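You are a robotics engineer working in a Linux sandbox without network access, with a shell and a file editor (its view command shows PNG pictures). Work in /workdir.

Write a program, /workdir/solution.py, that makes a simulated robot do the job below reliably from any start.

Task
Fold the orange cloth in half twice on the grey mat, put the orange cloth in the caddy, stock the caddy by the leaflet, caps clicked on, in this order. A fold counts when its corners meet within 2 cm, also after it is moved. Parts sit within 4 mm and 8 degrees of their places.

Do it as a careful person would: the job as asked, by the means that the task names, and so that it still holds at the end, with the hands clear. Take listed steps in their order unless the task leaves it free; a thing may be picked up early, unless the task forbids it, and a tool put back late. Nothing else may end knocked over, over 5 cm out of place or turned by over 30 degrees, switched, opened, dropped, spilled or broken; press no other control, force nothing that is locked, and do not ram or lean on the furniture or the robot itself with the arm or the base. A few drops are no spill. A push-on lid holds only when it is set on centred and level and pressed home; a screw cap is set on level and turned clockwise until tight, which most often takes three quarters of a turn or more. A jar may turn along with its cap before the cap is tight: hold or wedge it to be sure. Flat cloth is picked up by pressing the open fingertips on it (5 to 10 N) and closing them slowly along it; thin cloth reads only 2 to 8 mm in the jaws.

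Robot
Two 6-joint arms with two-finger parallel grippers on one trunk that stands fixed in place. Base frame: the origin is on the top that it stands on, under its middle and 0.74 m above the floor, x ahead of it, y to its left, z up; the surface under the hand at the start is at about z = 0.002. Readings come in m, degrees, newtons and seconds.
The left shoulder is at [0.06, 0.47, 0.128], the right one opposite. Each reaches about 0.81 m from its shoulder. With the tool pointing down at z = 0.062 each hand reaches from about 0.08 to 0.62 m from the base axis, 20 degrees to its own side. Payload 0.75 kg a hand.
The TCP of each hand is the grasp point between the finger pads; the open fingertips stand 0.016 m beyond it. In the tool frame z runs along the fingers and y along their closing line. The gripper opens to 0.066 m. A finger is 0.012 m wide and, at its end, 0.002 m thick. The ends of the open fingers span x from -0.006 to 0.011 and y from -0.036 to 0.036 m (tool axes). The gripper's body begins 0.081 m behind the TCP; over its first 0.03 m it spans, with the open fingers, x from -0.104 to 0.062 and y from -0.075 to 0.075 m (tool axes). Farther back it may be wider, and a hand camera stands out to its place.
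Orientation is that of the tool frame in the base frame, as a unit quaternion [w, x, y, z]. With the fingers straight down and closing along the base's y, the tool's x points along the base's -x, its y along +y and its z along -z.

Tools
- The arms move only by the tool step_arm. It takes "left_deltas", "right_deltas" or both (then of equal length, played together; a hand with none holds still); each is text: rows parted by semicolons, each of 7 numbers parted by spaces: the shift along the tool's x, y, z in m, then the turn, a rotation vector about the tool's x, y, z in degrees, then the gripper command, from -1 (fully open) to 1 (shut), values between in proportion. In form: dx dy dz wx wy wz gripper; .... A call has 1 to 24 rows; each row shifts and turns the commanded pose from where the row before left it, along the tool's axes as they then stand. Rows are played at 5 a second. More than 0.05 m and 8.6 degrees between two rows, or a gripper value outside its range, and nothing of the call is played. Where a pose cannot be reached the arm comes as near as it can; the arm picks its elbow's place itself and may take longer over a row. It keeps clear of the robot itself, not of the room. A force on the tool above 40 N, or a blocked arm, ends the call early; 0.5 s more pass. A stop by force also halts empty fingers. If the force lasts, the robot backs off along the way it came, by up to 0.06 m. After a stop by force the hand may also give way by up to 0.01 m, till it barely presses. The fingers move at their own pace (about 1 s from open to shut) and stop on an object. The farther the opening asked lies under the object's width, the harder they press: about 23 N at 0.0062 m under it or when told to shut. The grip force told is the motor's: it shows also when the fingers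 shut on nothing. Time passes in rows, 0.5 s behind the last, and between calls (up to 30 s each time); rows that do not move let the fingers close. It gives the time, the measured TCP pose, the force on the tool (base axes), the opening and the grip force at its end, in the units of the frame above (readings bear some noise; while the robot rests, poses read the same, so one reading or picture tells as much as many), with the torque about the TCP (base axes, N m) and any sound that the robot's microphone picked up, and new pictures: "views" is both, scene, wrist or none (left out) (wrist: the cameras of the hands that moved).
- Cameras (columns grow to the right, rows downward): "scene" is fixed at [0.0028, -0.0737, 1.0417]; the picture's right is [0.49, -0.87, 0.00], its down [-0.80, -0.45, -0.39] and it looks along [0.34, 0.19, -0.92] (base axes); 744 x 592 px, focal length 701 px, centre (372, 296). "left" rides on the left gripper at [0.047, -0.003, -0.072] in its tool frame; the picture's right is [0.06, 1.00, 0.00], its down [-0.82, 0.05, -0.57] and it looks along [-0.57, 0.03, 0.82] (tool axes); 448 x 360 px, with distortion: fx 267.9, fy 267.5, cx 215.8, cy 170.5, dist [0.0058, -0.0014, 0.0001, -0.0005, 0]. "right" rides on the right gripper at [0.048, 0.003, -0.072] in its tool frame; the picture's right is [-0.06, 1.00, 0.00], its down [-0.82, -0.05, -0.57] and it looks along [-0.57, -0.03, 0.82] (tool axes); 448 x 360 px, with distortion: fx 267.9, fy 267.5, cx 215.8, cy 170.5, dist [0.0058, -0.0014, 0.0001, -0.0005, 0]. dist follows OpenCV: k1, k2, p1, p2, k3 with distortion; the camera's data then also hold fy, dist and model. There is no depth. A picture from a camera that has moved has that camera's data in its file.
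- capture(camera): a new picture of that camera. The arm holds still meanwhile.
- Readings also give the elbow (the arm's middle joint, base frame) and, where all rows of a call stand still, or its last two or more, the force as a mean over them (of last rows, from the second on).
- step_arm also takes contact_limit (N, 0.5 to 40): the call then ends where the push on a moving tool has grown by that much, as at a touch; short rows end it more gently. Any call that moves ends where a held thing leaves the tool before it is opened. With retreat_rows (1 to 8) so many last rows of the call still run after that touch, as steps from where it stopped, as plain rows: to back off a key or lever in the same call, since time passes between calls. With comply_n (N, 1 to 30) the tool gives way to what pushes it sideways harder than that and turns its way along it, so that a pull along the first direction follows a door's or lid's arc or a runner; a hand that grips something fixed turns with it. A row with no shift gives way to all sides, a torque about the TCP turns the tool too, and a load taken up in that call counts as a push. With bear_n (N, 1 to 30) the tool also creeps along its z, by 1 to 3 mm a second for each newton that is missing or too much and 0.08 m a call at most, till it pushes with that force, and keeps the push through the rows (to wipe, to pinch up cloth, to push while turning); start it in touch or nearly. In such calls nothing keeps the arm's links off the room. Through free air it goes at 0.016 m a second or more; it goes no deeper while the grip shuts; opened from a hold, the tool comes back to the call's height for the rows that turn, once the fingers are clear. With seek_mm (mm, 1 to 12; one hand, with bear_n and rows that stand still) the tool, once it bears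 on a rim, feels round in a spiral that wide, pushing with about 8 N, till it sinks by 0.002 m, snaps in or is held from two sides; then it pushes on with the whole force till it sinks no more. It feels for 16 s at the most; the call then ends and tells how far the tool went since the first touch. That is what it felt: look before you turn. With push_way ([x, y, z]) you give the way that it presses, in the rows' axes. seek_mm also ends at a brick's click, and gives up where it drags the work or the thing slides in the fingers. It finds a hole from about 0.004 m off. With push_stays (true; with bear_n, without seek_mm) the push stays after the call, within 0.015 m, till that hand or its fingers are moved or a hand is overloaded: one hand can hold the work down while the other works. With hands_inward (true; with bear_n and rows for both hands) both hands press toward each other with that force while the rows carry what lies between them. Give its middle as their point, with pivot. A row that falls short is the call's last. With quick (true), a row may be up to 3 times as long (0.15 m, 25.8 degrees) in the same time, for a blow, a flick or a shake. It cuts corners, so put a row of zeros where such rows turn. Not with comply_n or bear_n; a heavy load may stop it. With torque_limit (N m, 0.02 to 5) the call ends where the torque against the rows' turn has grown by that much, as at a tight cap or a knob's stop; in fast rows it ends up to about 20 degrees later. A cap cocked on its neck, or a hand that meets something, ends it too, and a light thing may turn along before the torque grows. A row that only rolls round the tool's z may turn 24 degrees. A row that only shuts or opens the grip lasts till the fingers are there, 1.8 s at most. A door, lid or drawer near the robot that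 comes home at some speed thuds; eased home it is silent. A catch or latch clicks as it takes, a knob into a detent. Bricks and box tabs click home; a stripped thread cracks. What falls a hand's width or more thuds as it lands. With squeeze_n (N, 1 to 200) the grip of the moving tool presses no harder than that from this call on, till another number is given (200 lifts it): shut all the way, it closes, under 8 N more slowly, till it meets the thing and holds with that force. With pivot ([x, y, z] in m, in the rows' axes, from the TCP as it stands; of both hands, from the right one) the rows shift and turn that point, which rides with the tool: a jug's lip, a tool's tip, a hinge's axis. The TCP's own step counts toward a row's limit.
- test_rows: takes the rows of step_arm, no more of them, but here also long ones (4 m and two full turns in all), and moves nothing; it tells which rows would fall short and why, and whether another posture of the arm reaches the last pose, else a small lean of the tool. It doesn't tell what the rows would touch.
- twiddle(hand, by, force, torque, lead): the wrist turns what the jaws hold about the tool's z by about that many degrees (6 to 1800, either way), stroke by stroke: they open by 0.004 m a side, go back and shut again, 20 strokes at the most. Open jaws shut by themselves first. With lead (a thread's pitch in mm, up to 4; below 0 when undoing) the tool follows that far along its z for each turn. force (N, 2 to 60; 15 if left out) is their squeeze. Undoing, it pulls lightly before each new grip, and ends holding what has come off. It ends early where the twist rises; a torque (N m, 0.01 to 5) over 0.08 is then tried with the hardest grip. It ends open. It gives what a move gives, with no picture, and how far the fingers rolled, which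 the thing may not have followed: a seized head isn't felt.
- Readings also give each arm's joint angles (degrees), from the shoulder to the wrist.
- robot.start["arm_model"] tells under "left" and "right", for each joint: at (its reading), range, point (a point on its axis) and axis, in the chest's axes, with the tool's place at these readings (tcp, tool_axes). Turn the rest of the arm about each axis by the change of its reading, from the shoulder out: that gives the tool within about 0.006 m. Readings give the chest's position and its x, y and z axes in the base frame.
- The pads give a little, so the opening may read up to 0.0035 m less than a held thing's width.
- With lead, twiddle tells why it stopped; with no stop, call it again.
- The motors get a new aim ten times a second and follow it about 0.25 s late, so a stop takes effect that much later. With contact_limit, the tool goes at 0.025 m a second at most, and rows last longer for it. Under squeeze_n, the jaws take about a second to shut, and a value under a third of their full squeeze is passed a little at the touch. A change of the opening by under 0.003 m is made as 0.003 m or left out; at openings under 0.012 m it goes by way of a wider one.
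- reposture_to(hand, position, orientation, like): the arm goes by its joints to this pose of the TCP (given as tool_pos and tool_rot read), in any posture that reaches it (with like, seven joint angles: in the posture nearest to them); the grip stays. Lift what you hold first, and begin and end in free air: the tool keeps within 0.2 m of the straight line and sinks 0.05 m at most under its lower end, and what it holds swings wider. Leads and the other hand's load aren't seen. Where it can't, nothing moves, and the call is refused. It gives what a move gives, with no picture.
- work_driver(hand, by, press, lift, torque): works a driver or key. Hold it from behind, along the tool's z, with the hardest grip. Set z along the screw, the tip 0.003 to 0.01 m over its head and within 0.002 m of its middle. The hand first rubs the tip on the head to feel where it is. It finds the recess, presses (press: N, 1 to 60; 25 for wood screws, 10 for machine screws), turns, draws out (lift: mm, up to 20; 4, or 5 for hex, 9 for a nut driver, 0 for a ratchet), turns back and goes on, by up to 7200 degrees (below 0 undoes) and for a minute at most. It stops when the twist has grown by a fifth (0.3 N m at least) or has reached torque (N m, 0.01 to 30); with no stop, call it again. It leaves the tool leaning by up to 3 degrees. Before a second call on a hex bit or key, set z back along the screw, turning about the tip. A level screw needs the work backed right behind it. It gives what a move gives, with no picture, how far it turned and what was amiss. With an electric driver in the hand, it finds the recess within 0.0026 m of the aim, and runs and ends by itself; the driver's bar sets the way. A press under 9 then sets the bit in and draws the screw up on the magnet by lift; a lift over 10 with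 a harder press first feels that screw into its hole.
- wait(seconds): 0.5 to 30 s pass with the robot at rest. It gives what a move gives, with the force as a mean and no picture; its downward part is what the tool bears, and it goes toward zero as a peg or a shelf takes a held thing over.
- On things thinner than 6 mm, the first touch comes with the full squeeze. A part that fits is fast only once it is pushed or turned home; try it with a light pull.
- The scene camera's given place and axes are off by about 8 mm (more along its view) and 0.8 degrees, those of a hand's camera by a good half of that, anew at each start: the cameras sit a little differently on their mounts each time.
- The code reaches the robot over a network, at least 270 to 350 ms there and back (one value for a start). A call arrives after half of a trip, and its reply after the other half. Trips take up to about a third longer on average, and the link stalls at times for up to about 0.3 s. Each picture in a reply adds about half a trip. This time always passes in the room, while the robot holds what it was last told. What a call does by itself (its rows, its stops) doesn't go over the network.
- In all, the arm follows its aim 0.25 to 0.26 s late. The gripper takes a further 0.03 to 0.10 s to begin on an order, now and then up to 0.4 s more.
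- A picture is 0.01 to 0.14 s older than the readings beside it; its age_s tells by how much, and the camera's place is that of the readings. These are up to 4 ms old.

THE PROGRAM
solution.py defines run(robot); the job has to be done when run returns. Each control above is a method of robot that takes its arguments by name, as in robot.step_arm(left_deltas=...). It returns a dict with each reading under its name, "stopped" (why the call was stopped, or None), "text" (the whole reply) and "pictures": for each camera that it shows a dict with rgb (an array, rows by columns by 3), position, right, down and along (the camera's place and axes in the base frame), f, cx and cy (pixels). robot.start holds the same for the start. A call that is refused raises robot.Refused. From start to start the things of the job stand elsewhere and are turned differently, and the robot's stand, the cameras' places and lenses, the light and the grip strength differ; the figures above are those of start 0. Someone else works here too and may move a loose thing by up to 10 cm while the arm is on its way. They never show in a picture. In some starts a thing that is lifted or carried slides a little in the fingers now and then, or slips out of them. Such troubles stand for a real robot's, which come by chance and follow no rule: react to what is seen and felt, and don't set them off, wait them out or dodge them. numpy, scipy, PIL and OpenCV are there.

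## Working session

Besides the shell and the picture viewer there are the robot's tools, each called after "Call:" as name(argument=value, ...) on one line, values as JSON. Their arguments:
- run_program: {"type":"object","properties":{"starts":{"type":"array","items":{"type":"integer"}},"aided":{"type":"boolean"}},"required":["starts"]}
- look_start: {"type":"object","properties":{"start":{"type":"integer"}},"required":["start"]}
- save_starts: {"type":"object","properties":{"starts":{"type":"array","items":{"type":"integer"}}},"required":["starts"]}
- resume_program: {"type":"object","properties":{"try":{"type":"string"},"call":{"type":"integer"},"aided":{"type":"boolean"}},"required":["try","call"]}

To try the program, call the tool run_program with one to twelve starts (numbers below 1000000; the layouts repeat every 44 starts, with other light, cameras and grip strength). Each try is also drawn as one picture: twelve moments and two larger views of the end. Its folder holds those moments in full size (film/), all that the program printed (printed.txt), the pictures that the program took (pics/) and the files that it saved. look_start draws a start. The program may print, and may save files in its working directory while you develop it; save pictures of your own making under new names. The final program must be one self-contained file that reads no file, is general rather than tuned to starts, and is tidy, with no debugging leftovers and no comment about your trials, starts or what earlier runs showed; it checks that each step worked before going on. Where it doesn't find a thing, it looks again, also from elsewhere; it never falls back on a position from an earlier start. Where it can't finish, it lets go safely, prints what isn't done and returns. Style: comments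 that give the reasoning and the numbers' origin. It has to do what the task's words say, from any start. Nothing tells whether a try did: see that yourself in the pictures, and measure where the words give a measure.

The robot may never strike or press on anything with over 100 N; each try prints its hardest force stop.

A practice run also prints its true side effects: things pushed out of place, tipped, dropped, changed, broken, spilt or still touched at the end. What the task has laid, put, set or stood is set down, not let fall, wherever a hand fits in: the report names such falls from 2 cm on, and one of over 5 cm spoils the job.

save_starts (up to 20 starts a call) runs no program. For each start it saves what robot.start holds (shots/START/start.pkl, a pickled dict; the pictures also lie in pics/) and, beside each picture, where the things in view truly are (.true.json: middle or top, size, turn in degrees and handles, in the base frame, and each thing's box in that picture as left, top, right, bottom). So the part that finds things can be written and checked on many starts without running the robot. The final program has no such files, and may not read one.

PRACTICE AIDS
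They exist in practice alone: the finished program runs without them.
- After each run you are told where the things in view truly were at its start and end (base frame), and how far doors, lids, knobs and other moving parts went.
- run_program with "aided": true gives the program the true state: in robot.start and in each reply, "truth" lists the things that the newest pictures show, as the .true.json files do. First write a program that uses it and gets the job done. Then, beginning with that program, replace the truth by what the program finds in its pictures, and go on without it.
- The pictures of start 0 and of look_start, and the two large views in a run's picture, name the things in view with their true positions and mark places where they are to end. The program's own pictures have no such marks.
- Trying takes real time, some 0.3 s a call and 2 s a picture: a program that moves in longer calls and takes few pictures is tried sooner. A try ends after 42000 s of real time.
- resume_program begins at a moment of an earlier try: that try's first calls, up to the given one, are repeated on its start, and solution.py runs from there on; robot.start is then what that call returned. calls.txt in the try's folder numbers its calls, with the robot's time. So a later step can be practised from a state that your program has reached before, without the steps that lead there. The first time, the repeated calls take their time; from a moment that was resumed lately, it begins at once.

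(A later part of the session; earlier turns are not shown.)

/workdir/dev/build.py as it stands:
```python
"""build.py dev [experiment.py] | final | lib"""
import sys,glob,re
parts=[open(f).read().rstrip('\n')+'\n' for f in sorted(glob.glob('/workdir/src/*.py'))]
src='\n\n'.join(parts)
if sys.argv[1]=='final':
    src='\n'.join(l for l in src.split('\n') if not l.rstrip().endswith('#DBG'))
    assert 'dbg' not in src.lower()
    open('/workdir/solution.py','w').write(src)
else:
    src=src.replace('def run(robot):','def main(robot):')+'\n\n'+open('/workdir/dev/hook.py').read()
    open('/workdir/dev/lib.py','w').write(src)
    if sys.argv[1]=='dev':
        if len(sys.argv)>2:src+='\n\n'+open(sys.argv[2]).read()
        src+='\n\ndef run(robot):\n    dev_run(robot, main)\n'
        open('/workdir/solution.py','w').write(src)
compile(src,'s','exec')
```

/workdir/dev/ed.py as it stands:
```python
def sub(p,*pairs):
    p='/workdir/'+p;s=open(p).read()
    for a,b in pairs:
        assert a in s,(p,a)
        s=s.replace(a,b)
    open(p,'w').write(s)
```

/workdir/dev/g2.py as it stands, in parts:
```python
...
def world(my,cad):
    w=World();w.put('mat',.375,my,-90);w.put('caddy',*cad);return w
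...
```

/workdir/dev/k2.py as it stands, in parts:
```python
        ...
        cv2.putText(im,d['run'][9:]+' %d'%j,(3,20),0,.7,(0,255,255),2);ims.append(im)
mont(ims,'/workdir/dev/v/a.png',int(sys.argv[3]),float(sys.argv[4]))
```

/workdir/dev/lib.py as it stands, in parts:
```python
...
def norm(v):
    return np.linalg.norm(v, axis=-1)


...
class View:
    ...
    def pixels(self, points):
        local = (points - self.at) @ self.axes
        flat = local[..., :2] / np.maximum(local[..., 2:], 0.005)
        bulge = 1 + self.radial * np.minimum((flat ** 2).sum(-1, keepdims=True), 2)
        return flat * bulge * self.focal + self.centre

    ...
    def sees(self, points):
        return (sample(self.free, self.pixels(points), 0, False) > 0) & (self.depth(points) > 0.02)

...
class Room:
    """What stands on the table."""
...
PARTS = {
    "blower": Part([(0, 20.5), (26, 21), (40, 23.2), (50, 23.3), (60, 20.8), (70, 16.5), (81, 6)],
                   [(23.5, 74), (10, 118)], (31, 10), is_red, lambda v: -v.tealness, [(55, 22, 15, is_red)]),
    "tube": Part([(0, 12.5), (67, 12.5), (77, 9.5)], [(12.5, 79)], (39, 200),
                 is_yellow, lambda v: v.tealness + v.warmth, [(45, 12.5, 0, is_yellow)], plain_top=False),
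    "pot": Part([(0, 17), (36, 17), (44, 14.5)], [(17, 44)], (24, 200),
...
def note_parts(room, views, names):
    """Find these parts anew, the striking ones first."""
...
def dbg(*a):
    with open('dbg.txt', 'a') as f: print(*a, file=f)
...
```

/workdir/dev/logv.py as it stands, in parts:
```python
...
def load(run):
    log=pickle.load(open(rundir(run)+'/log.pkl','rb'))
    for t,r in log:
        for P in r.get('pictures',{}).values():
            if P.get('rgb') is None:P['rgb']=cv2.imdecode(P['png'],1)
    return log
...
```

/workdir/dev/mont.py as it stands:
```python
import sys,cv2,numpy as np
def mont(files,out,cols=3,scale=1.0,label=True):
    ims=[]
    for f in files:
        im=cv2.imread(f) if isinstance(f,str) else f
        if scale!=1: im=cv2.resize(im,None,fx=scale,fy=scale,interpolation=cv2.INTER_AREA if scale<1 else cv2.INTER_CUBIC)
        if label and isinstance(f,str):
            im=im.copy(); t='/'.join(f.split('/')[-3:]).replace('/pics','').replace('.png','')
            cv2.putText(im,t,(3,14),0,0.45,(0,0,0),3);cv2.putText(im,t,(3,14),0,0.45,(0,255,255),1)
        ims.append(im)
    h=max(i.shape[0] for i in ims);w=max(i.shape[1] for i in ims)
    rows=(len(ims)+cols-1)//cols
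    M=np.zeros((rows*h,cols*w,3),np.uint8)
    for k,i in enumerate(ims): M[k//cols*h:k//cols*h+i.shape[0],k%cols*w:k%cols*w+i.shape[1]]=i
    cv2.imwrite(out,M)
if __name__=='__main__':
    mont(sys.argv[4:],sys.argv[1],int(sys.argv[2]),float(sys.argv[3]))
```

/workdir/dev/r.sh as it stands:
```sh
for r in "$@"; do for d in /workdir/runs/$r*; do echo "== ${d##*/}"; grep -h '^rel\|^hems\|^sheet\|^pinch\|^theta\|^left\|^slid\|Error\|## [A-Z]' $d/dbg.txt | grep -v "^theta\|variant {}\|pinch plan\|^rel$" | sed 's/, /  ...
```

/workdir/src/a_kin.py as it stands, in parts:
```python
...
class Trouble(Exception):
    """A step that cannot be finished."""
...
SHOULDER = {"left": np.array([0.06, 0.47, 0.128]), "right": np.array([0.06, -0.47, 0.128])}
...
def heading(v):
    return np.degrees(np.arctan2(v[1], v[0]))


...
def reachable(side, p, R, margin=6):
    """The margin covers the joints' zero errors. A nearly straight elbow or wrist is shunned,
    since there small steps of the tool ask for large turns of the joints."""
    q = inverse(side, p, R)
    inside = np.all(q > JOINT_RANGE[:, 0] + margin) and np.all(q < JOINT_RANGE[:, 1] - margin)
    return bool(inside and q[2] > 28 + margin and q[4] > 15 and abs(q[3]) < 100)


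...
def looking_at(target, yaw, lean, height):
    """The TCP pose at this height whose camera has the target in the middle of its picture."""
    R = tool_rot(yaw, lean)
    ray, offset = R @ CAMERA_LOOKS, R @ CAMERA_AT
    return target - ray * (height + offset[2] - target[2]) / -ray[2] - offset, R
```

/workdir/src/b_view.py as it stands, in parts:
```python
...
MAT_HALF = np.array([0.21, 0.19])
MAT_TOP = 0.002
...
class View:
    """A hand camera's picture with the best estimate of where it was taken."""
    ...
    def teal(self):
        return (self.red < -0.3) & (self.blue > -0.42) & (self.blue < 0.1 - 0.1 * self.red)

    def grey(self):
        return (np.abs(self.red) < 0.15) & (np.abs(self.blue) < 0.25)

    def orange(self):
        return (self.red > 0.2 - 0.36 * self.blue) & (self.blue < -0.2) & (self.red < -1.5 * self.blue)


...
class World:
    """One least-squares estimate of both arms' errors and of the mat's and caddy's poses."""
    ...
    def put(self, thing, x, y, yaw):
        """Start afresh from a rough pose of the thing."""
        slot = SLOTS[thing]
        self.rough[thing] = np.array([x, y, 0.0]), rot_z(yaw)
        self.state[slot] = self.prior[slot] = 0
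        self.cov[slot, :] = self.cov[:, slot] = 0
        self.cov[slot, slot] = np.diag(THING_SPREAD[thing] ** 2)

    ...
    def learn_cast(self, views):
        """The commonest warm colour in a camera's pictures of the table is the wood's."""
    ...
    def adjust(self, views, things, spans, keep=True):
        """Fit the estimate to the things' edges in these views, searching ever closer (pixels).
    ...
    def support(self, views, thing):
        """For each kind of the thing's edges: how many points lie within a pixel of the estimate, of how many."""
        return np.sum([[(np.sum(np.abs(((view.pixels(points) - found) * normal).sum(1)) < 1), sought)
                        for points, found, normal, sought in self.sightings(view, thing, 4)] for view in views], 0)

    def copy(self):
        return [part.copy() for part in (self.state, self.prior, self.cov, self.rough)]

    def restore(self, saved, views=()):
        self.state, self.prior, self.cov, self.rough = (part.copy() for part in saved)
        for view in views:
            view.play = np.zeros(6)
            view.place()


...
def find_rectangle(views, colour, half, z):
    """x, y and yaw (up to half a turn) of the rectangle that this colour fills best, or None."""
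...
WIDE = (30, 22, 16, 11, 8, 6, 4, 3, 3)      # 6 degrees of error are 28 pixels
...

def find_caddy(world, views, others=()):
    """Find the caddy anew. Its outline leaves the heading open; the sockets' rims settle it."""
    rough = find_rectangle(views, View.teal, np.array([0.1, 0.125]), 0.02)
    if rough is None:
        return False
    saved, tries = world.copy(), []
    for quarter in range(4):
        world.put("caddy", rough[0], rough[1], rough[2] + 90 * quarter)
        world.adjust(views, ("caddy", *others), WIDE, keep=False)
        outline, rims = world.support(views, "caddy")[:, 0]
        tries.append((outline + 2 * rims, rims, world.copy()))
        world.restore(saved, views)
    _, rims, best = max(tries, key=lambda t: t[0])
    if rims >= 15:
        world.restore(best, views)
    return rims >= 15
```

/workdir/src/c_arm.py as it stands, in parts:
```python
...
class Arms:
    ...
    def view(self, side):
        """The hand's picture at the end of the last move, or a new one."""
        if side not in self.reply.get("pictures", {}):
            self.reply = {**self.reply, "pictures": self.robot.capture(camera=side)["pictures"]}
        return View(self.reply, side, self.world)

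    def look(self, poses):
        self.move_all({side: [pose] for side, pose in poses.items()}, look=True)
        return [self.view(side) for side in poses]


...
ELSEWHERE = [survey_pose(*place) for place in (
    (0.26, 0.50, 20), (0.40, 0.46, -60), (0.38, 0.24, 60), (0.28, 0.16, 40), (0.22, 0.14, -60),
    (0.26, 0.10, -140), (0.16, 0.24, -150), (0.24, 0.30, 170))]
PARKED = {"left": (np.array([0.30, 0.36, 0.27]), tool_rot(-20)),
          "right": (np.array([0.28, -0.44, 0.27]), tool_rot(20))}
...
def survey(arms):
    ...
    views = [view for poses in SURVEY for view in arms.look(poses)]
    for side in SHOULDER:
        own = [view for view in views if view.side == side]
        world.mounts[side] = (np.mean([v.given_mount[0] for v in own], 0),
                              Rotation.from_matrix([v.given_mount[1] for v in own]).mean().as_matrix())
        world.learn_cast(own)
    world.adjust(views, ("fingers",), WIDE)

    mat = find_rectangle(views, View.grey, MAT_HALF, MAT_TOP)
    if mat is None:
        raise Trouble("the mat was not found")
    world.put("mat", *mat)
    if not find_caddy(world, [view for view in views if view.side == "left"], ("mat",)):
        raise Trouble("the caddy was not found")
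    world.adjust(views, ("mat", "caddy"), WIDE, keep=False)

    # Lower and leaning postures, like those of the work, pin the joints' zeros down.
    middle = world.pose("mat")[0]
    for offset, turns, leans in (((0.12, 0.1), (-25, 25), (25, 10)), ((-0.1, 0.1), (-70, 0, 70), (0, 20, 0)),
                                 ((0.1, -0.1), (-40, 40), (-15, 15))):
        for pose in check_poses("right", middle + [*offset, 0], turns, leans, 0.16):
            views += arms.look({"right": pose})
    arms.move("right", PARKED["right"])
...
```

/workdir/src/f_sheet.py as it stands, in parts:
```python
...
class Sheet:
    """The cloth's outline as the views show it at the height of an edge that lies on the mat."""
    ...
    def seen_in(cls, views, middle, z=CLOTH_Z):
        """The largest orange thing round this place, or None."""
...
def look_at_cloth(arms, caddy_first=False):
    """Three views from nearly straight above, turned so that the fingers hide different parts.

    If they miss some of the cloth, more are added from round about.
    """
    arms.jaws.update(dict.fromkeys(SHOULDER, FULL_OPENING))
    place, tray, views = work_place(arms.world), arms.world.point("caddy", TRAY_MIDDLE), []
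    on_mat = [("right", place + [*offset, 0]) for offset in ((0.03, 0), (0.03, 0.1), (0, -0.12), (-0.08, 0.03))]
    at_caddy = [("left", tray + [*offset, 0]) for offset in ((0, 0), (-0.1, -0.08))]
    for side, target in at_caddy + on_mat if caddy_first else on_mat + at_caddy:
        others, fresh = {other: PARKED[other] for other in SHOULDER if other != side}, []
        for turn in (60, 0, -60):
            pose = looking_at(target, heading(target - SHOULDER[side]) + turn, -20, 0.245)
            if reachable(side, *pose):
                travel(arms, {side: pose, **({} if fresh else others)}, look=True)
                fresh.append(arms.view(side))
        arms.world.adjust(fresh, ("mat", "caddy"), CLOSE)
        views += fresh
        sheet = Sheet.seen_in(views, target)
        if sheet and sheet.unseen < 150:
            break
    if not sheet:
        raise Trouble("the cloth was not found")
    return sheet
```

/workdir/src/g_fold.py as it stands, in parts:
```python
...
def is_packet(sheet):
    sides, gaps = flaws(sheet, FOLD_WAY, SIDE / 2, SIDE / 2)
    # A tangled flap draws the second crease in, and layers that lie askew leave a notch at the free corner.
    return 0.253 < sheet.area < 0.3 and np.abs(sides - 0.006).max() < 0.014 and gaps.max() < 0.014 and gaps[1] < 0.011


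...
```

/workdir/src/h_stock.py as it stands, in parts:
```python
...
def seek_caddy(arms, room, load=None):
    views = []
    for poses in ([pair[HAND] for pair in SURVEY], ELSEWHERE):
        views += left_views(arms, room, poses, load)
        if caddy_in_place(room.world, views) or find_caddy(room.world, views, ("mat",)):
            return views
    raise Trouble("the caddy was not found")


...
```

```bash
cd /workdir && sed -n 140,330p src/b_view.py; sed -n 110,210p src/g_cloth.py
```

```text
        return self.tool[0] + points @ self.tool[1].T

    def for_arm(self, point):
        """Where the arm has to aim, from about this posture, to meet a point seen here."""
        p, R = self.world.tool_pose(self.side, self.joints)
        return p + R @ ((point - self.tool[0]) @ self.tool[1])

    def depth(self, points):
        return (points - self.at) @ self.axes[:, 2]

    def pixels(self, points):
        local = (points - self.at) @ self.axes
        flat = local[..., :2] / np.maximum(local[..., 2:], 0.005)
        bulge = 1 + self.radial * np.minimum((flat ** 2).sum(-1, keepdims=True), 2)
        return flat * bulge * self.focal + self.centre

    def rays(self, pixels):
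        flat = (np.asarray(pixels, float) - self.centre) / self.focal
        flat = flat / (1 + self.radial * (flat ** 2).sum(-1, keepdims=True))
        return np.concatenate([flat, np.ones_like(flat[..., :1])], axis=-1) @ self.axes.T

    def on_plane(self, pixels, z):
        rays = self.rays(pixels)
        return self.at + rays * (z - self.at[2]) / np.minimum(rays[..., 2:], -1e-3)

    def sees(self, points):
        return (sample(self.free, self.pixels(points), 0, False) > 0) & (self.depth(points) > 0.02)

    def find_edges(self, points, along, outward, image, span, least, free=None):
        """Search across predicted edges for where the image falls most steeply going outward.

        Gives the indices of the points with such a fall, its pixels and the pixel normals.
        """
        start = self.pixels(points)
        tangent = unit(self.pixels(points + along * 1e-3) - start)
        normal = tangent[:, ::-1] * [1, -1]
        normal *= np.sign(((self.pixels(points + outward * 1e-3) - start) * normal).sum(1))[:, None]
        steps = np.arange(-span - 2, span + 2.1, 0.5)
        line = start[:, None] + steps[None, :, None] * normal[:, None]
        profile = np.mean([sample(image, line + k * tangent[:, None]) for k in (-1.5, 0, 1.5)], 0)
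        steps, fall = steps[2:-2], profile[:, :-4] - profile[:, 4:]
        fall = fall * sample(self.free if free is None else free, line[:, 2:-2], 0, False)
        peak = np.argmax(fall * (1 - 0.3 * np.abs(steps) / span), 1).clip(1, len(steps) - 2)
        before, top, after = (fall[np.arange(len(points)), peak + k] for k in (-1, 0, 1))
        shift = 0.25 * (before - after) / np.minimum(before - 2 * top + after, -1e-6)
        found = start + (steps[peak] + shift.clip(-0.5, 0.5))[:, None] * normal
        good = np.flatnonzero((top > least) & (before > 0) & (after > 0) & (self.depth(points) > 0.02))
        return good, found[good], normal[good]

    def slopes(self, points, normals):
        """How far the points' pixels move along the normals for a m of their own motion."""
        local = (points - self.at) @ self.axes
        scaled = normals * self.focal / local[:, 2:]
        along = -(scaled * local[:, :2]).sum(1, keepdims=True) / local[:, 2:]
        return np.hstack([scaled, along]) @ self.axes.T

    def teal(self):
        return (self.red < -0.3) & (self.blue > -0.42) & (self.blue < 0.1 - 0.1 * self.red)

    def grey(self):
        return (np.abs(self.red) < 0.15) & (np.abs(self.blue) < 0.25)

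    def orange(self):
        return (self.red > 0.2 - 0.36 * self.blue) & (self.blue < -0.2) & (self.red < -1.5 * self.blue)


def moved(pose, change):
    """A pose shifted by change[:3] (mm) and turned by change[3:] about its own origin."""
    return pose[0] + change[:3] * 1e-3, rot(change[3:]) @ pose[1]


def difference(pose, other):
    return np.r_[(pose[0] - other[0]) * 1e3, rotvec(pose[1] @ other[1].T)]


# What is unknown about an arm, with its likely size (mm, degrees, degrees per N m, per cent).
# The tool is some mm and 2 to 6 degrees off its reading and the camera about 5 mm and 0.4 degrees
# off its given mount; these terms explain that to about 1 mm and 0.15 degrees, the PLAY.
ZEROS, SAG, STAND, MOUNT, FOCAL = slice(0, 6), slice(6, 12), slice(12, 18), slice(18, 24), 24
ARM_SPREAD = np.r_[1.5, 1, 1.2, 2.5, 2.5, 2, 0.01, 0.04, 0.4, 0.7, 0.7, 2,
                   6, 3, 3, 0.25, 0.25, 0.01, 4, 4, 4, 0.25, 0.25, 0.25, 0.5]
PLAY = np.r_[0.8, 0.8, 0.8, 0.15, 0.15, 0.15]
# The caddy may rest with one end on the mat, hence its leeway in height and tilt.
THING_SPREAD = {"mat": np.r_[30, 30, 0.05, 0.01, 0.01, 6], "caddy": np.r_[30, 30, 0.6, 0.15, 0.15, 8]}
NUDGE = np.r_[3, 3, 0.05, 0.01, 0.01, 1.5]     # it slides easily, so every fit allows for this much
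SLOTS = {"left": slice(0, 25), "right": slice(25, 50), "mat": slice(50, 56), "caddy": slice(56, 62)}


class World:
    """One least-squares estimate of both arms' errors and of the mat's and caddy's poses."""

    def __init__(self):
        self.state, self.prior = np.zeros(62), np.zeros(62)
        self.cov = np.diag(np.r_[ARM_SPREAD, ARM_SPREAD, THING_SPREAD["mat"], THING_SPREAD["caddy"]] ** 2)
        self.rough, self.mounts, self.casts = {}, {}, {}

    def arm(self, side):
        return self.state[SLOTS[side]]

    def pose(self, thing):
        return moved(self.rough[thing], self.state[SLOTS[thing]])

    def point(self, thing, own):
        p, R = self.pose(thing)
        return p + np.asarray(own) @ R.T

    def own(self, thing, points):
        p, R = self.pose(thing)
        return (points - p) @ R

    def put(self, thing, x, y, yaw):
        """Start afresh from a rough pose of the thing."""
        slot = SLOTS[thing]
        self.rough[thing] = np.array([x, y, 0.0]), rot_z(yaw)
        self.state[slot] = self.prior[slot] = 0
        self.cov[slot, :] = self.cov[:, slot] = 0
        self.cov[slot, slot] = np.diag(THING_SPREAD[thing] ** 2)

    def tool_pose(self, side, joints, play=np.zeros(6), errors=None):
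        """Where the tool truly is at these joint readings."""
        e = self.arm(side) if errors is None else errors
        p, R, _, _ = forward(side, joints + e[ZEROS] + e[SAG] * gravity_torque(side, joints))
        origin, tilt = moved((SHOULDER[side], np.eye(3)), e[STAND])
        return moved((origin + tilt @ (p - SHOULDER[side]), tilt @ R), play)

    def joints_for(self, side, pose):
        """The joint readings at which the tool truly has this pose."""
        e = self.arm(side)
        origin, tilt = moved((SHOULDER[side], np.eye(3)), e[STAND])
        joints = inverse(side, SHOULDER[side] + tilt.T @ (pose[0] - origin), tilt.T @ pose[1]) - e[ZEROS]
        return joints - e[SAG] * gravity_torque(side, joints)

    def camera_pose(self, side, tool, errors=None):
        e = self.arm(side) if errors is None else errors
        p, R = moved(self.mounts[side], e[MOUNT])
        return tool[0] + tool[1] @ p, tool[1] @ R

    def learn_cast(self, views):
        """The commonest warm colour in a camera's pictures of the table is the wood's."""
        side = views[0].side
        old = self.casts.get(side, np.zeros(2))
        warm = np.concatenate([np.stack([v.red, v.blue], -1)[v.free & (v.light > 4)][::5] for v in views])
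        counts, reds, blues = np.histogram2d(*(warm + old).T, (np.arange(0.1, 0.48, 0.01),
                                                               np.arange(-0.72, -0.27, 0.01)))
        i, j = np.unravel_index(ndimage.gaussian_filter(counts, 3).argmax(), counts.shape)
        self.casts[side] = np.array([reds[i], blues[j]]) - WOOD
        for view in views:
            view.balance()

    def sightings(self, view, thing, span):
        """Edge points of a thing in a view: a list of (points, their pixels, pixel normals, how many were sought)."""
        if thing == "fingers":
            e = finger_edges(view.opening)
            points, R = view.from_tool(e.at), view.tool[1]
            i, found, normal = view.find_edges(points, e.along @ R.T, e.first @ R.T, -view.light, span,
                                               0.25, np.ones(view.shape, bool))
            return [(points[i], found, normal, len(points))]
        p, R = self.pose(thing)
        plans = {"mat": [(MAT_EDGES, -view.warmth, span, 0.15)],
                 "caddy": [(CADDY_EDGES, view.tealness, span, 0.15), (RIM_EDGES, view.light, min(span, 8), 0.12)]}
        result = []
        for e, image, reach, least in plans[thing]:
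            points, along, first, second = p + e.at @ R.T, e.along @ R.T, e.first @ R.T, e.second @ R.T
            keep = view.sees(points) & ~sample(view.covered, view.pixels(points), 0)
            if e is CADDY_EDGES:    # only its outline: there one face is seen and the other is not
                sight = view.at - points
                keep &= ((sight * first).sum(1) > 0) != ((sight * second).sum(1) > 0)
            outward = (first + second) * ([1, 1, 0] if e is MAT_EDGES else 1)
            i, found, normal = view.find_edges(points[keep], along[keep], outward[keep], image, reach, least,
                                               view.free & ~view.covered)
            inside, outside = found - 2.5 * normal, found + 2.5 * normal
            if e is MAT_EDGES:
                fits = (sample(view.warmth, inside) < 0.3) & (sample(view.tealness, inside) < 0.2)
                fits &= sample(view.red, outside) < 0.45
            else:
                fits = sample(view.tealness, outside if e is RIM_EDGES else inside) > 0.2
            result.append((points[keep][i][fits], found[fits], normal[fits], keep.sum()))
        return result

    def adjust(self, views, things, spans, keep=True):
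        """Fit the estimate to the things' edges in these views, searching ever closer (pixels).

        With keep the result becomes the prior knowledge, so a view should be kept only once.
        """
        cov = self.cov.copy()
        cov[SLOTS["caddy"], SLOTS["caddy"]] += np.diag(NUDGE ** 2)
        weight = np.linalg.inv(cov)
        for span in spans:
            normal, gradient, plays = weight.copy(), weight @ (self.state - self.prior), []
            for view in views:
                view.place()
        if all(holds_cloth(arms, side) for side in stance):
            return True
    dbg("## MISS", [arms.opening(side) for side in stance])  #DBG
    arms.move_all(one_step(raised(stance, 0.014)), step=0.008, tied=True)
    let_go(arms, stance)
    return False


def take(arms, sheet, stance, opening, top=CLOTH_Z, at_hems=False):
    """Come down, pinch and lift. Says whether all hands hold the cloth."""
    stance = come_down(arms, sheet, stance, opening, top, at_hems)
    if not stance:
        return False
    for side, place in stance.items():
        pinch(arms, side, place, heading(sheet.middle - place[0]), top)
    return lift(arms, stance)


def let_go(arms, sides, opening=0.026):
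    arms.set_jaws(dict.fromkeys(sides, opening), rows=2)
    rise(arms, sides)


def swung(before, after):
    """Routes from stance to stance. Two hands go round their middle, which keeps the cloth taut."""
    steps = np.linspace(0, 1, 7)
    routes = {side: between(side, tip_pose(*before[side]), tip_pose(*after[side]), steps) for side in after}
    if len(routes) == 2:
        tips = [np.array([p + R @ TIP for p, R in routes[side]]) for side in SHOULDER]
        lines = tips[0] - tips[1]
        slack = (np.linspace(norm(lines[0]), norm(lines[-1]), len(steps)) - norm(lines))[:, None] * unit(lines)
        for side, sign in zip(SHOULDER, (1, -1)):
            routes[side] = [(p + sign * gap / 2, R) for (p, R), gap in zip(routes[side], slack)]
    return {side: route[1:] for side, route in routes.items()}


def lay(arms, plan, opening=0.026):
    """Follow a plan of plan_laying() and let go. If one hand loses the cloth, the other lays it down."""
    paces = [(0.015, 2), (0.015, 4)] + [(0.012, 0)] * (len(plan) - 4) + [(0.006, 1)]   # the rests calm its swing
    for k, (step, rest) in enumerate(paces, 1):
        routes = swung(plan[1], plan[2]) if k == 2 else {side: [tip_pose(*place)] for side, place in plan[k].items()}
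        if not (arms.move_all(routes, step=step, rest=rest, tied=True)
                or arms.move_all({side: route[-1:] for side, route in routes.items()}, step=step, rest=rest, tied=True)):
            dbg("## STOP", arms.reply["stopped"])  #DBG
            break
        dbg_leg(arms, k)  #DBG
    dbg("laid with", [arms.opening(side) for side in plan[0]], [arms.reply[side + "_contact_force"] for side in plan[0]])  #DBG
    let_go(arms, plan[0], opening)


def corner_choices(corner, along, across):
    """Pinches at a corner with the pleat along one edge, so that it sends no wave into the cloth."""
    tip = corner + toward(along) * 0.009 + toward(across) * (PINCH / 2 + 0.004)
    return [(2 * abs(off), tip, (along + flip + off, lean, 0))
            for flip in (0, 180) for off in range(-48, 49, 8) for lean in LEANS]


def edge_choices(edge, inward):
    """Pinches whose pleat runs inward from an edge."""
    return [(3 * abs(off), edge + toward(inward) * 0.01, (inward + flip + off, lean, 0))
            for flip in (0, 180) for off in (0, -6, 6, -12, 12) for lean in LEANS]


def carried(room, before, tips, yaws):
    """The next stance: at these places, at about these yaws and tilted as need be.

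    No wrist may pass the end of its range: it would roll back the long way and wring the cloth.
    """
    choices = {}
    for side, (_, (yaw, *tilt)) in before.items():
        roll = wrist_roll(side, before[side]) - (yaws[side] - yaw)
        places = [(2 * abs(off) + np.hypot(lean - tilt[0], bank - tilt[1]), tips[side], (yaws[side] + off, lean, bank))
                  for off in (0, -12, 12, -24, 24) for lean in LEANS for bank in {tilt[1], *BANKS}]
        choices[side] = [choice for choice in places if abs(wrist_roll(side, choice[1:]) - roll) < 130]
    return best_stance(room, choices, 0)


def glide(length, drag):
    """Stops (way still to go, height) that brush a hanging cloth's hem on the mat and lay it down.

    The hands go further than they sink, by drag, which sweeps the hem back and pulls it straight.
    """
    return [(length + drag, length + 0.02), (length - 0.025, length - 0.03), (0.012, 0.03), (0, 0.014)]


def plan_laying(room, choices, opening, ends, turns, way, stops):
    """Stances that pinch the cloth, lift it straight up, turn it and go along way to the ends, or None."""
    for stance in good_stances(room, choices, opening, (0, 0.05)):
        yaws = {side: angles[0] for side, (_, angles) in stance.items()}
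        legs = [({side: at_height(tip, stops[0][1]) for side, (tip, _) in stance.items()}, yaws)]
        legs += [({side: at_height(end - toward(way) * back, z) for side, end in ends.items()},
                  {side: yaws[side] + turns[side] for side in stance}) for back, z in stops]
        plan = [stance]
        for tips, turned in legs:
            plan.append(plan[-1] and carried(room, plan[-1], tips, turned))
        dbg_plan(plan)  #DBG
        if plan[-1]:
            return plan
    return None
```

```bash
cd /workdir && python - <<'E'
import sys;sys.path.insert(0,'dev')
from ed import sub
sub('src/b_view.py',('''def find_caddy(world, views, others=()):
    """Find the caddy anew. Its outline leaves the heading open; the sockets' rims settle it."""
    rough = find_rectangle(views, View.teal, np.array([0.1, 0.125]), 0.02)
    if rough is None:
        return False
    saved, tries = world.copy(), []
    for quarter in range(4):
        world.put("caddy", rough[0], rough[1], rough[2] + 90 * quarter)
        world.adjust(views, ("caddy", *others), WIDE, keep=False)
        outline, rims = world.support(views, "caddy")[:, 0]
        tries.append((outline + 2 * rims, rims, world.copy()))
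        world.restore(saved, views)
    _, rims, best = max(tries, key=lambda t: t[0])
    if rims >= 15:
        world.restore(best, views)
    return rims >= 15''','''def settle_heading(world, views, things, rough, quarters):
    """Fit the first of the things at each of so many quarter turns, as its rough outline is nearly
    square. The fit that most edges bear out is kept, if its last kind of edges shows at all."""
    if rough is None:
        return False
    saved, tries = world.copy(), []
    for quarter in range(quarters):
        world.put(things[0], rough[0], rough[1], rough[2] + 90 * quarter)
        world.adjust(views, things, WIDE, keep=False)
        met = world.support(views, things[0])[:, 0]
        tries.append((met[0] + 2 * met[-1], met[-1], world.copy()))
        world.restore(saved, views)
    dbg("heading", things[0], [int(t[0]) for t in tries])  #DBG
    _, met, best = max(tries, key=lambda t: t[0])
    if met >= 15:
        world.restore(best, views)
    return met >= 15


def find_mat(world, views):
    # The cloth lies on the mat and the caddy may, so their pixels tell nothing about it.
    rough = find_rectangle(views, lambda view: view.grey() + 0.5 * (view.teal() | view.orange()), MAT_HALF, MAT_TOP)
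    return settle_heading(world, views, ("mat",), rough, 2)


def find_caddy(world, views):
    rough = find_rectangle(views, View.teal, np.array([0.1, 0.125]), 0.02)
    return settle_heading(world, views, ("caddy", "mat"), rough, 4)'''))
sub('src/c_arm.py',('''    mat = find_rectangle(views, View.grey, MAT_HALF, MAT_TOP)
    if mat is None:
        raise Trouble("the mat was not found")
    world.put("mat", *mat)
    if not find_caddy(world, [view for view in views if view.side == "left"], ("mat",)):
        raise Trouble("the caddy was not found")
''','''    for thing, find, sides in (("mat", find_mat, ("right", "left")), ("caddy", find_caddy, ("left",))):
        if not find(world, [view for view in views if view.side in sides]):
            views += [view for pose in ELSEWHERE for view in arms.look({"left": pose, "right": PARKED["right"]})]
            if not find(world, [view for view in views if view.side in sides]):
                raise Trouble(f"the {thing} was not found")
'''))
sub('src/h_stock.py',('find_caddy(room.world, views, ("mat",))','find_caddy(room.world, views)'))
sub('src/f_sheet.py',('''            pose = looking_at(target, heading(target - SHOULDER[side]) + turn, -20, 0.245)
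            if reachable(side, *pose):
''','''            poses = (looking_at(target, heading(target - SHOULDER[side]) + turn, lean, 0.245) for lean in (-20, -10, 0))
            pose = next((pose for pose in poses if reachable(side, *pose)), None)
            if pose:
'''),('''        sheet = Sheet.seen_in(views, target)
''','''        sheet = views and Sheet.seen_in(views, target)
'''))
E
grep -n 'def looking_at' -A12 src/a_kin.py; python dev/build.py lib; cat > dev/t21.py <<'E'
import sys,glob;sys.path.insert(0,'/workdir/dev')
from replay import *
for run in sys.argv[1:]:
  for d in sorted(glob.glob('/workdir/runs/'+run)):
    r=d.split('/')[-1];log=load(r);w=World();views=[]
    for i,(t,rep) in enumerate(log[1:12]):views+=[View(rep,s,w) for s in SHOULDER if s in rep.get('pictures',{})]
    views=views[:12]
    for side in SHOULDER:
        own = [view for view in views if view.side == side]
        w.mounts[side] = (np.mean([v.given_mount[0] for v in own], 0),Rotation.from_matrix([v.given_mount[1] for v in own]).mean().as_matrix())
        w.learn_cast(own)
    w.adjust(views, ("fingers",), WIDE);out=[]
    lib.dbg=lambda *a:out.append(a[2])
    ok=find_mat(w,views),find_caddy(w,[v for v in views if v.side=='left'])
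    print(r,ok,out,[(w.pose(t)[0][:2].round(3).tolist(),round(heading(w.pose(t)[1][:,0]))) for t in('mat','caddy')],flush=True)
E
(python dev/t21.py '137_start4*' > /tmp/a.txt &  python dev/t21.py '137_start5*' 128_start14 > /tmp/b.txt; wait); cat /tmp/a.txt /tmp/b.txt | sed 's/np.True_/T/g'
```

```text
167:def looking_at(target, yaw, lean, height):
168-    """The TCP pose at this height whose camera has the target in the middle of its picture."""
169-    R = tool_rot(yaw, lean)
170-    ray, offset = R @ CAMERA_LOOKS, R @ CAMERA_AT
171-    return target - ray * (height + offset[2] - target[2]) / -ray[2] - offset, R
137_start44 (T, T) [[2259, 1209], [238, 51, 1063, 119]] [([0.37, -0.196], 90), ([0.408, 0.15], -90)]
137_start45 (T, T) [[2481, 1722], [1031, 104, 262, 121]] [([0.374, -0.05], 89), ([0.424, 0.277], 177)]
137_start46 (T, T) [[2154, 1521], [253, 97, 1203, 82]] [([0.38, -0.146], 90), ([0.426, 0.184], -179)]
137_start47 (T, T) [[2586, 1668], [277, 92, 1202, 60]] [([0.395, -0.142], 91), ([0.43, 0.205], -89)]
137_start48 (T, T) [[2703, 684], [259, 66, 1169, 33]] [([0.382, -0.149], 90), ([0.422, 0.198], -90)]
137_start49 (T, T) [[2430, 1230], [250, 54, 1140, 56]] [([0.375, -0.203], 89), ([0.419, 0.143], -91)]
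137_start50 (T, T) [[2535, 1782], [264, 93, 1184, 126]] [([0.371, -0.149], 90), ([0.41, 0.197], -90)]
137_start51 (T, T) [[2547, 1413], [274, 63, 1098, 53]] [([0.376, -0.204], 89), ([0.42, 0.142], -91)]
137_start52 (T, T) [[2697, 1452], [304, 126, 1328, 42]] [([0.377, -0.094], 91), ([0.412, 0.252], -89)]
137_start55 (T, T) [[2634, 1566], [264, 73, 1254, 124]] [([0.372, -0.151], 90), ([0.411, 0.195], -90)]
137_start58 (T, T) [[2337, 1494], [1092, 87, 234, 65]] [([0.377, -0.156], 89), ([0.398, 0.117], 175)]
137_start59 (T, T) [[2553, 1770], [308, 114, 1248, 49]] [([0.387, -0.091], 91), ([0.422, 0.255], -89)]
128_start14 (T, T) [[2391, 1506], [1079, 77, 218, 59]] [([0.377, -0.156], 89), ([0.398, 0.117], 175)]
```

```bash
cd /workdir && for d in runs/128_* runs/13[2-7]_*; do grep -h '^sheet \(packet\|tray\)' $d/dbg.txt | sed 's/sheet //; s/unseen.*//' | tr '\n' ' ' | sed "s/^/${d##*/} /; s/tray \([0-9.]*\) \[[^]]*\] \[[^]]*\]/T\1/g; s/packet/\n   P/2g"; echo; done | grep -v '^$' | cut -c1-140
```

```text
128_start0 packet 0.282 [144, 140, 146, 158] [5, 1, 7, 3] MIS 13  
   P 0.262 [139, 141, 151, 139] [6, 2, 6, 15] MIS 25  
   P 0.259 [138, 143, 148, 134] [0, 4, 10, 2] MIS 13  T0.255 MIS 17  
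128_start1 packet 0.271 [140, 147, 149, 139] [2, 4, 5, 4] MIS 17  T0.265 MIS 12  
128_start10 packet 0.271 [144, 135, 146, 149] [1, 0, 6, 2] MIS 9  T0.254 MIS 11  
128_start11 packet 0.274 [143, 140, 143, 150] [1, 2, 4, 3] MIS 14  T0.253 MIS 14  
128_start14 packet 0.245 [141, 129, 150, 129] [2, 3, 7, 6] MIS 50  T0.244 MIS 40  
128_start16 packet 0.274 [145, 139, 144, 149] [2, 1, 7, 3] MIS 14  T0.252 MIS 11  
128_start17 packet 0.268 [145, 141, 141, 143] [1, 4, 4, 2] MIS 15  T0.262 MIS 15  
128_start2 packet 0.269 [140, 143, 144, 144] [2, 5, 6, 3] MIS 15  T0.252 MIS 15  
128_start3 packet 0.276 [145, 143, 144, 148] [2, 7, 4, 1] MIS 11  T0.264 MIS 15  
128_start5 packet 0.273 [141, 140, 146, 149] [5, 2, 5, 3] MIS 15  T0.253 MIS 18  
128_start6 packet 0.269 [139, 136, 145, 152] [1, 0, 6, 5] MIS 16  T0.271 MIS 16  
128_start8 packet 0.267 [144, 145, 143, 139] [4, 6, 4, 2] MIS 17  T0.262 MIS 15  
132_start6 packet 0.272 [140, 146, 142, 144] [2, 1, 6, 1] MIS 15  T0.255 MIS 16  
133_start14 packet 0.271 [143, 138, 148, 147] [1, 2, 6, 4] MIS 12  
134_start6 packet 0.241 [144, 129, 144, 127] [2, 6, 5, 3] MIS 56  
135_start6 packet 0.242 [142, 131, 143, 126] [0, 7, 4, 3] MIS 144  
136_start6 packet 0.274 [142, 152, 144, 140] [2, 4, 9, 2] MIS 14  
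137_start44 packet 0.268 [148, 136, 140, 147] [3, 2, 5, 1] MIS 9  T0.249 MIS 11  
137_start45 packet 0.272 [145, 139, 146, 145] [3, 3, 6, 1] MIS 7  T0.260 MIS 10  
137_start46 packet 0.267 [141, 145, 142, 139] [2, 2, 5, 2] MIS 8  T0.252 MIS 9  
137_start47 packet 0.271 [143, 132, 148, 152] [1, 1, 6, 3] MIS 12  T0.254 MIS 13  
137_start49 packet 0.276 [143, 144, 145, 147] [1, 2, 6, 4] MIS 14  T0.258 MIS 17  
137_start50 packet 0.260 [144, 126, 147, 150] [5, 3, 4, 7] MIS 10  
   P 0.269 [144, 140, 144, 143] [3, 5, 6, 2] MIS 20  T0.252 MIS 23  
137_start51 packet 0.261 [141, 141, 142, 140] [3, 4, 4, 3] MIS 13  
137_start52 packet 0.273 [139, 139, 146, 153] [2, 6, 3, 3] MIS 13  T0.270 MIS 15  
137_start55 packet 0.265 [143, 136, 143, 146] [0, 2, 4, 3] MIS 15  T0.251 MIS 17  
137_start58 packet 0.276 [156, 154, 146, 129] [4, 13, 11, 1] MIS 27  
   P 0.257 [140, 129, 144, 147] [1, 2, 4, 3] MIS 19  
   P 0.267 [156, 126, 139, 156] [13, 2, 2, 2] MIS 19  
   P 0.270 [149, 148, 140, 139] [15, 0, 4, 1] MIS 17  
137_start59 packet 0.269 [143, 135, 146, 149] [1, 1, 5, 3] MIS 10  T0.259 MIS 4  
```

```bash
cd /workdir && python - <<'E'
import sys;sys.path.insert(0,'dev')
from ed import sub
sub('src/g_fold.py',('''    return 0.253 < sheet.area < 0.3 and np.abs(sides - 0.006).max() < 0.014 and gaps.max() < 0.014 and gaps[1] < 0.011''',
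'''    return 0.252 < sheet.area < 0.3 and np.abs(sides).max() < 0.022 and gaps.max() < 0.014 and gaps[1] < 0.011'''))
E
ls runs/*/state_survey* | wc -l; grep -n 'def dbg_shift' -A6 dev/hook.py; cat > dev/mkset.py <<'E'
"""survey views of the left hand with the true places of the parts"""
import sys,glob,pickle,os;sys.path.insert(0,'/workdir/dev')
from replay import *
SH=dict(zip(['bottle','blower','tube','pot','blue cap','black cap','lid'],['white spray bottle','red air blower','yellow swab tube','green putty pot','blue bottle cap','black tube cap','green pot lid']))
seen=set();out=[]
for f in sorted(glob.glob('/workdir/runs/*/state_survey*.pkl'),reverse=True):
    d=os.path.dirname(f);r=d.split('/')[-1];s=r.split('start')[1]
    if s in seen or r=='137_start58' or not os.path.exists(d+'/log.pkl'):continue
    try:
        k,w,a,e=pickle.load(open(f,'rb'));log=load(r)
    except Exception as x:print(r,x);continue
    if len(w['state'])!=62:continue
    T={}
    for t,rep in log[:12]:
        for q in rep.get('truth',[]):T.setdefault(q['name'],q)
    if not all(v in T for v in SH.values()):continue
    seen.add(s);keep=lambda rep:{k:v for k,v in rep.items() if k!='truth'}
    tr={n:np.array(T[v]['centre']) for n,v in SH.items()}
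    out.append((r,w,[keep(rep) for t,rep in log[1:12] if 'left' in rep.get('pictures',{})][:6],tr))
    later=[keep(rep) for t,rep in log if t=='bottle' and 'left' in rep.get('pictures',{})]
    if r=='137_start55':out+=[(r+'b',w,later[:6],tr),(r+'c',w,later[:14],tr)]
pickle.dump(out,open('/workdir/dev/partset.pkl','wb'));print(len(out),[o[0] for o in out])
E
python dev/build.py lib; python dev/mkset.py; cat > dev/t22.py <<'E'
import sys,glob,pickle;sys.path.insert(0,'/workdir/dev')
from replay import *
from multiprocessing import Pool
S=pickle.load(open('/workdir/dev/partset.pkl','rb'))
def one(i):
    r,w,reps,tr=S[i];W=World();vars(W).update(w);room=Room(W);views=[View(rep,'left',W) for rep in reps];L=[]
    lib.dbg_like=lambda n,f,p,l,k:L.append((n,p,l));lib.dbg=lambda *a:0
    note_parts(room,views,list(PARTS));res=[]
    for n in PARTS:
        g=[l for m,p,l in L if m==n and norm((p-tr[n])[:2])<.02];b=[l for m,p,l in L if m==n and norm((p-tr[n])[:2])>=.02]
        res.append((max(g,default=-1),max(b,default=0)))
    return res
with Pool(2) as p:R=np.array(p.map(one,range(len(S))))
for k,n in enumerate(PARTS):
    o=np.argsort(R[:,k,0])[:5];print(n,'low',[(S[i][0],round(float(R[i,k,0]),2)) for i in o],'med %.2f'%np.median(R[:,k,0]),'false',np.sort(R[:,k,1])[-3:].round(2))
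E
time python dev/t22.py
```

```text
125
91:def dbg_shift(arms):
92-    t=dbg_truth('grey mat');p,R=arms.world.pose('mat');A=rot_z(wrap(heading(R[:,0])-90,180))
93-    return lambda q:at_height(p+A@(np.array(q)-t['top']),q[2])
94-def dbg_corners(arms):
95-    t=dbg_truth('orange cloth')
96-    if not t:return np.zeros((0,3))
97-    f=dbg_shift(arms);c=CORN[0]=np.array([f(q) for q in t['own_corners']])
30 ['137_start59', '137_start55', '137_start55b', '137_start55c', '137_start52', '137_start51', '137_start50', '137_start49', '137_start48', '137_start47', '137_start46', '137_start45', '137_start44', '128_start8', '128_start6', '128_start5', '128_start3', '128_start2', '128_start17', '128_start16', '128_start14', '128_start11', '128_start10', '128_start1', '128_start0', '106_start9', '103_start7', '103_start4', '031_start13', '025_start12']
blower low [('137_start49', 0.75), ('137_start59', 0.79), ('128_start17', 0.79), ('025_start12', 0.82), ('128_start11', 0.83)] med 0.88 false [0.   0.   0.04]
tube low [('137_start49', 0.0), ('128_start5', 0.0), ('106_start9', 0.68), ('137_start45', 0.73), ('128_start1', 0.74)] med 0.84 false [0.   0.   0.03]
pot low [('137_start59', 0.91), ('137_start47', 0.91), ('128_start16', 0.91), ('128_start3', 0.91), ('128_start5', 0.95)] med 0.97 false [0.03 0.03 0.06]
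bottle low [('137_start55b', 0.2), ('137_start55c', 0.24), ('137_start55', 0.25), ('137_start59', 0.28), ('128_start11', 0.37)] med 0.60 false [0.2 0.2 0.2]
lid low [('137_start59', 0.43), ('128_start11', 0.45), ('137_start45', 0.66), ('128_start1', 0.76), ('128_start8', 0.91)] med 0.96 false [0.22 0.26 0.32]
blue cap low [('128_start5', 0.76), ('137_start49', 0.78), ('137_start47', 0.78), ('128_start17', 0.78), ('031_start13', 0.79)] med 0.85 false [0.03 0.07 0.21]
black cap low [('128_start1', 0.42), ('137_start44', 0.53), ('128_start0', 0.53), ('137_start59', 0.61), ('137_start55c', 0.62)] med 0.85 false [0.62 0.68 0.71]
real	0m15.284s
user	0m28.289s
sys	0m0.268s
```

```bash
cd /workdir && cat > dev/t23.py <<'E'
import sys,glob,pickle;sys.path.insert(0,'/workdir/dev')
from replay import *
S=pickle.load(open('/workdir/dev/partset.pkl','rb'));ims=[]
def crop(views,p,txt):
    c=[(norm(v.pixels(p[None])[0]-v.centre),k) for k,v in enumerate(views) if v.sees(p[None])[0]]
    for _,k in sorted(c)[:2]:
        v=views[k];u=v.pixels(p[None])[0].round().astype(int)
        im=np.pad(v.rgb[...,::-1],((40,40),(40,40),(0,0)))[u[1]:u[1]+80,u[0]:u[0]+80];im=cv2.resize(np.ascontiguousarray(im),(200,200),interpolation=cv2.INTER_CUBIC)
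        cv2.putText(im,txt,(2,14),0,.45,(0,255,255),1);ims.append(im)
for r,w,reps,tr in S:
    W=World();vars(W).update(w);room=Room(W);views=[View(rep,'left',W) for rep in reps];L=[]
    lib.dbg_like=lambda n,f,p,l,k:L.append((n,p,l));lib.dbg=lambda *a:0
    note_parts(room,views,list(PARTS))
    for n in PARTS:
        g=max([(l,*p) for m,p,l in L if m==n and norm((p-tr[n])[:2])<.02],default=(-1,*tr[n]));b=max([(l,*p) for m,p,l in L if m==n and norm((p-tr[n])[:2])>=.02],default=(0,))
        if g[0]<.46:crop(views,np.r_[g[1:3],tr[n][2]],'T %s %s %.2f'%(r[9:],n,g[0]))
        if b[0]>.3:crop(views,np.r_[b[1:3],tr[n][2]],'F %s %s %.2f/%.2f'%(r[9:],n[:5],b[0],g[0]));print(r,n,np.round(b,2),round(g[0],2))
mont(ims,'/workdir/dev/v/a.png',8,1);print(len(ims))
E
python dev/t23.py
```

```text
137_start59 black cap [ 0.52  0.55  0.1  -0.  ] 0.61
137_start55 black cap [ 0.4   0.34 -0.09  0.  ] 0.81
137_start55b black cap [0.62 0.54 0.05 0.  ] 0.78
137_start55c lid [0.32 0.38 0.7  0.  ] 0.99
137_start55c black cap [0.4  0.09 0.38 0.  ] 0.62
137_start52 black cap [ 0.35  0.35 -0.07 -0.  ] 0.85
137_start51 black cap [0.32 0.11 0.38 0.  ] 0.87
137_start50 black cap [ 0.47  0.54  0.05 -0.  ] 0.92
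137_start47 black cap [ 0.48  0.33 -0.07  0.  ] 0.9
137_start45 black cap [ 0.39  0.37 -0.04 -0.  ] 0.89
128_start8 black cap [ 0.4   0.35 -0.07  0.  ] 0.83
128_start6 black cap [ 0.71  0.54  0.05 -0.  ] 0.91
128_start3 black cap [ 0.68  0.55  0.05 -0.  ] 0.95
128_start2 black cap [ 0.4   0.33 -0.09 -0.  ] 0.85
128_start17 black cap [ 0.5   0.55  0.1  -0.  ] 0.96
128_start16 black cap [ 0.38  0.32 -0.15  0.  ] 0.84
128_start14 black cap [ 0.39  0.41 -0.12  0.  ] 0.84
128_start11 black cap [ 0.48  0.34 -0.09  0.  ] 0.8
128_start10 black cap [0.48 0.55 0.05 0.  ] 0.88
106_start9 black cap [0.31 0.54 0.05 0.  ] 0.81
103_start7 black cap [ 0.4   0.37 -0.09  0.  ] 0.85
103_start4 black cap [0.4  0.55 0.06 0.  ] 0.95
031_start13 black cap [ 0.58  0.54  0.05 -0.  ] 0.95
025_start12 black cap [0.37 0.54 0.06 0.  ] 0.76
60
```

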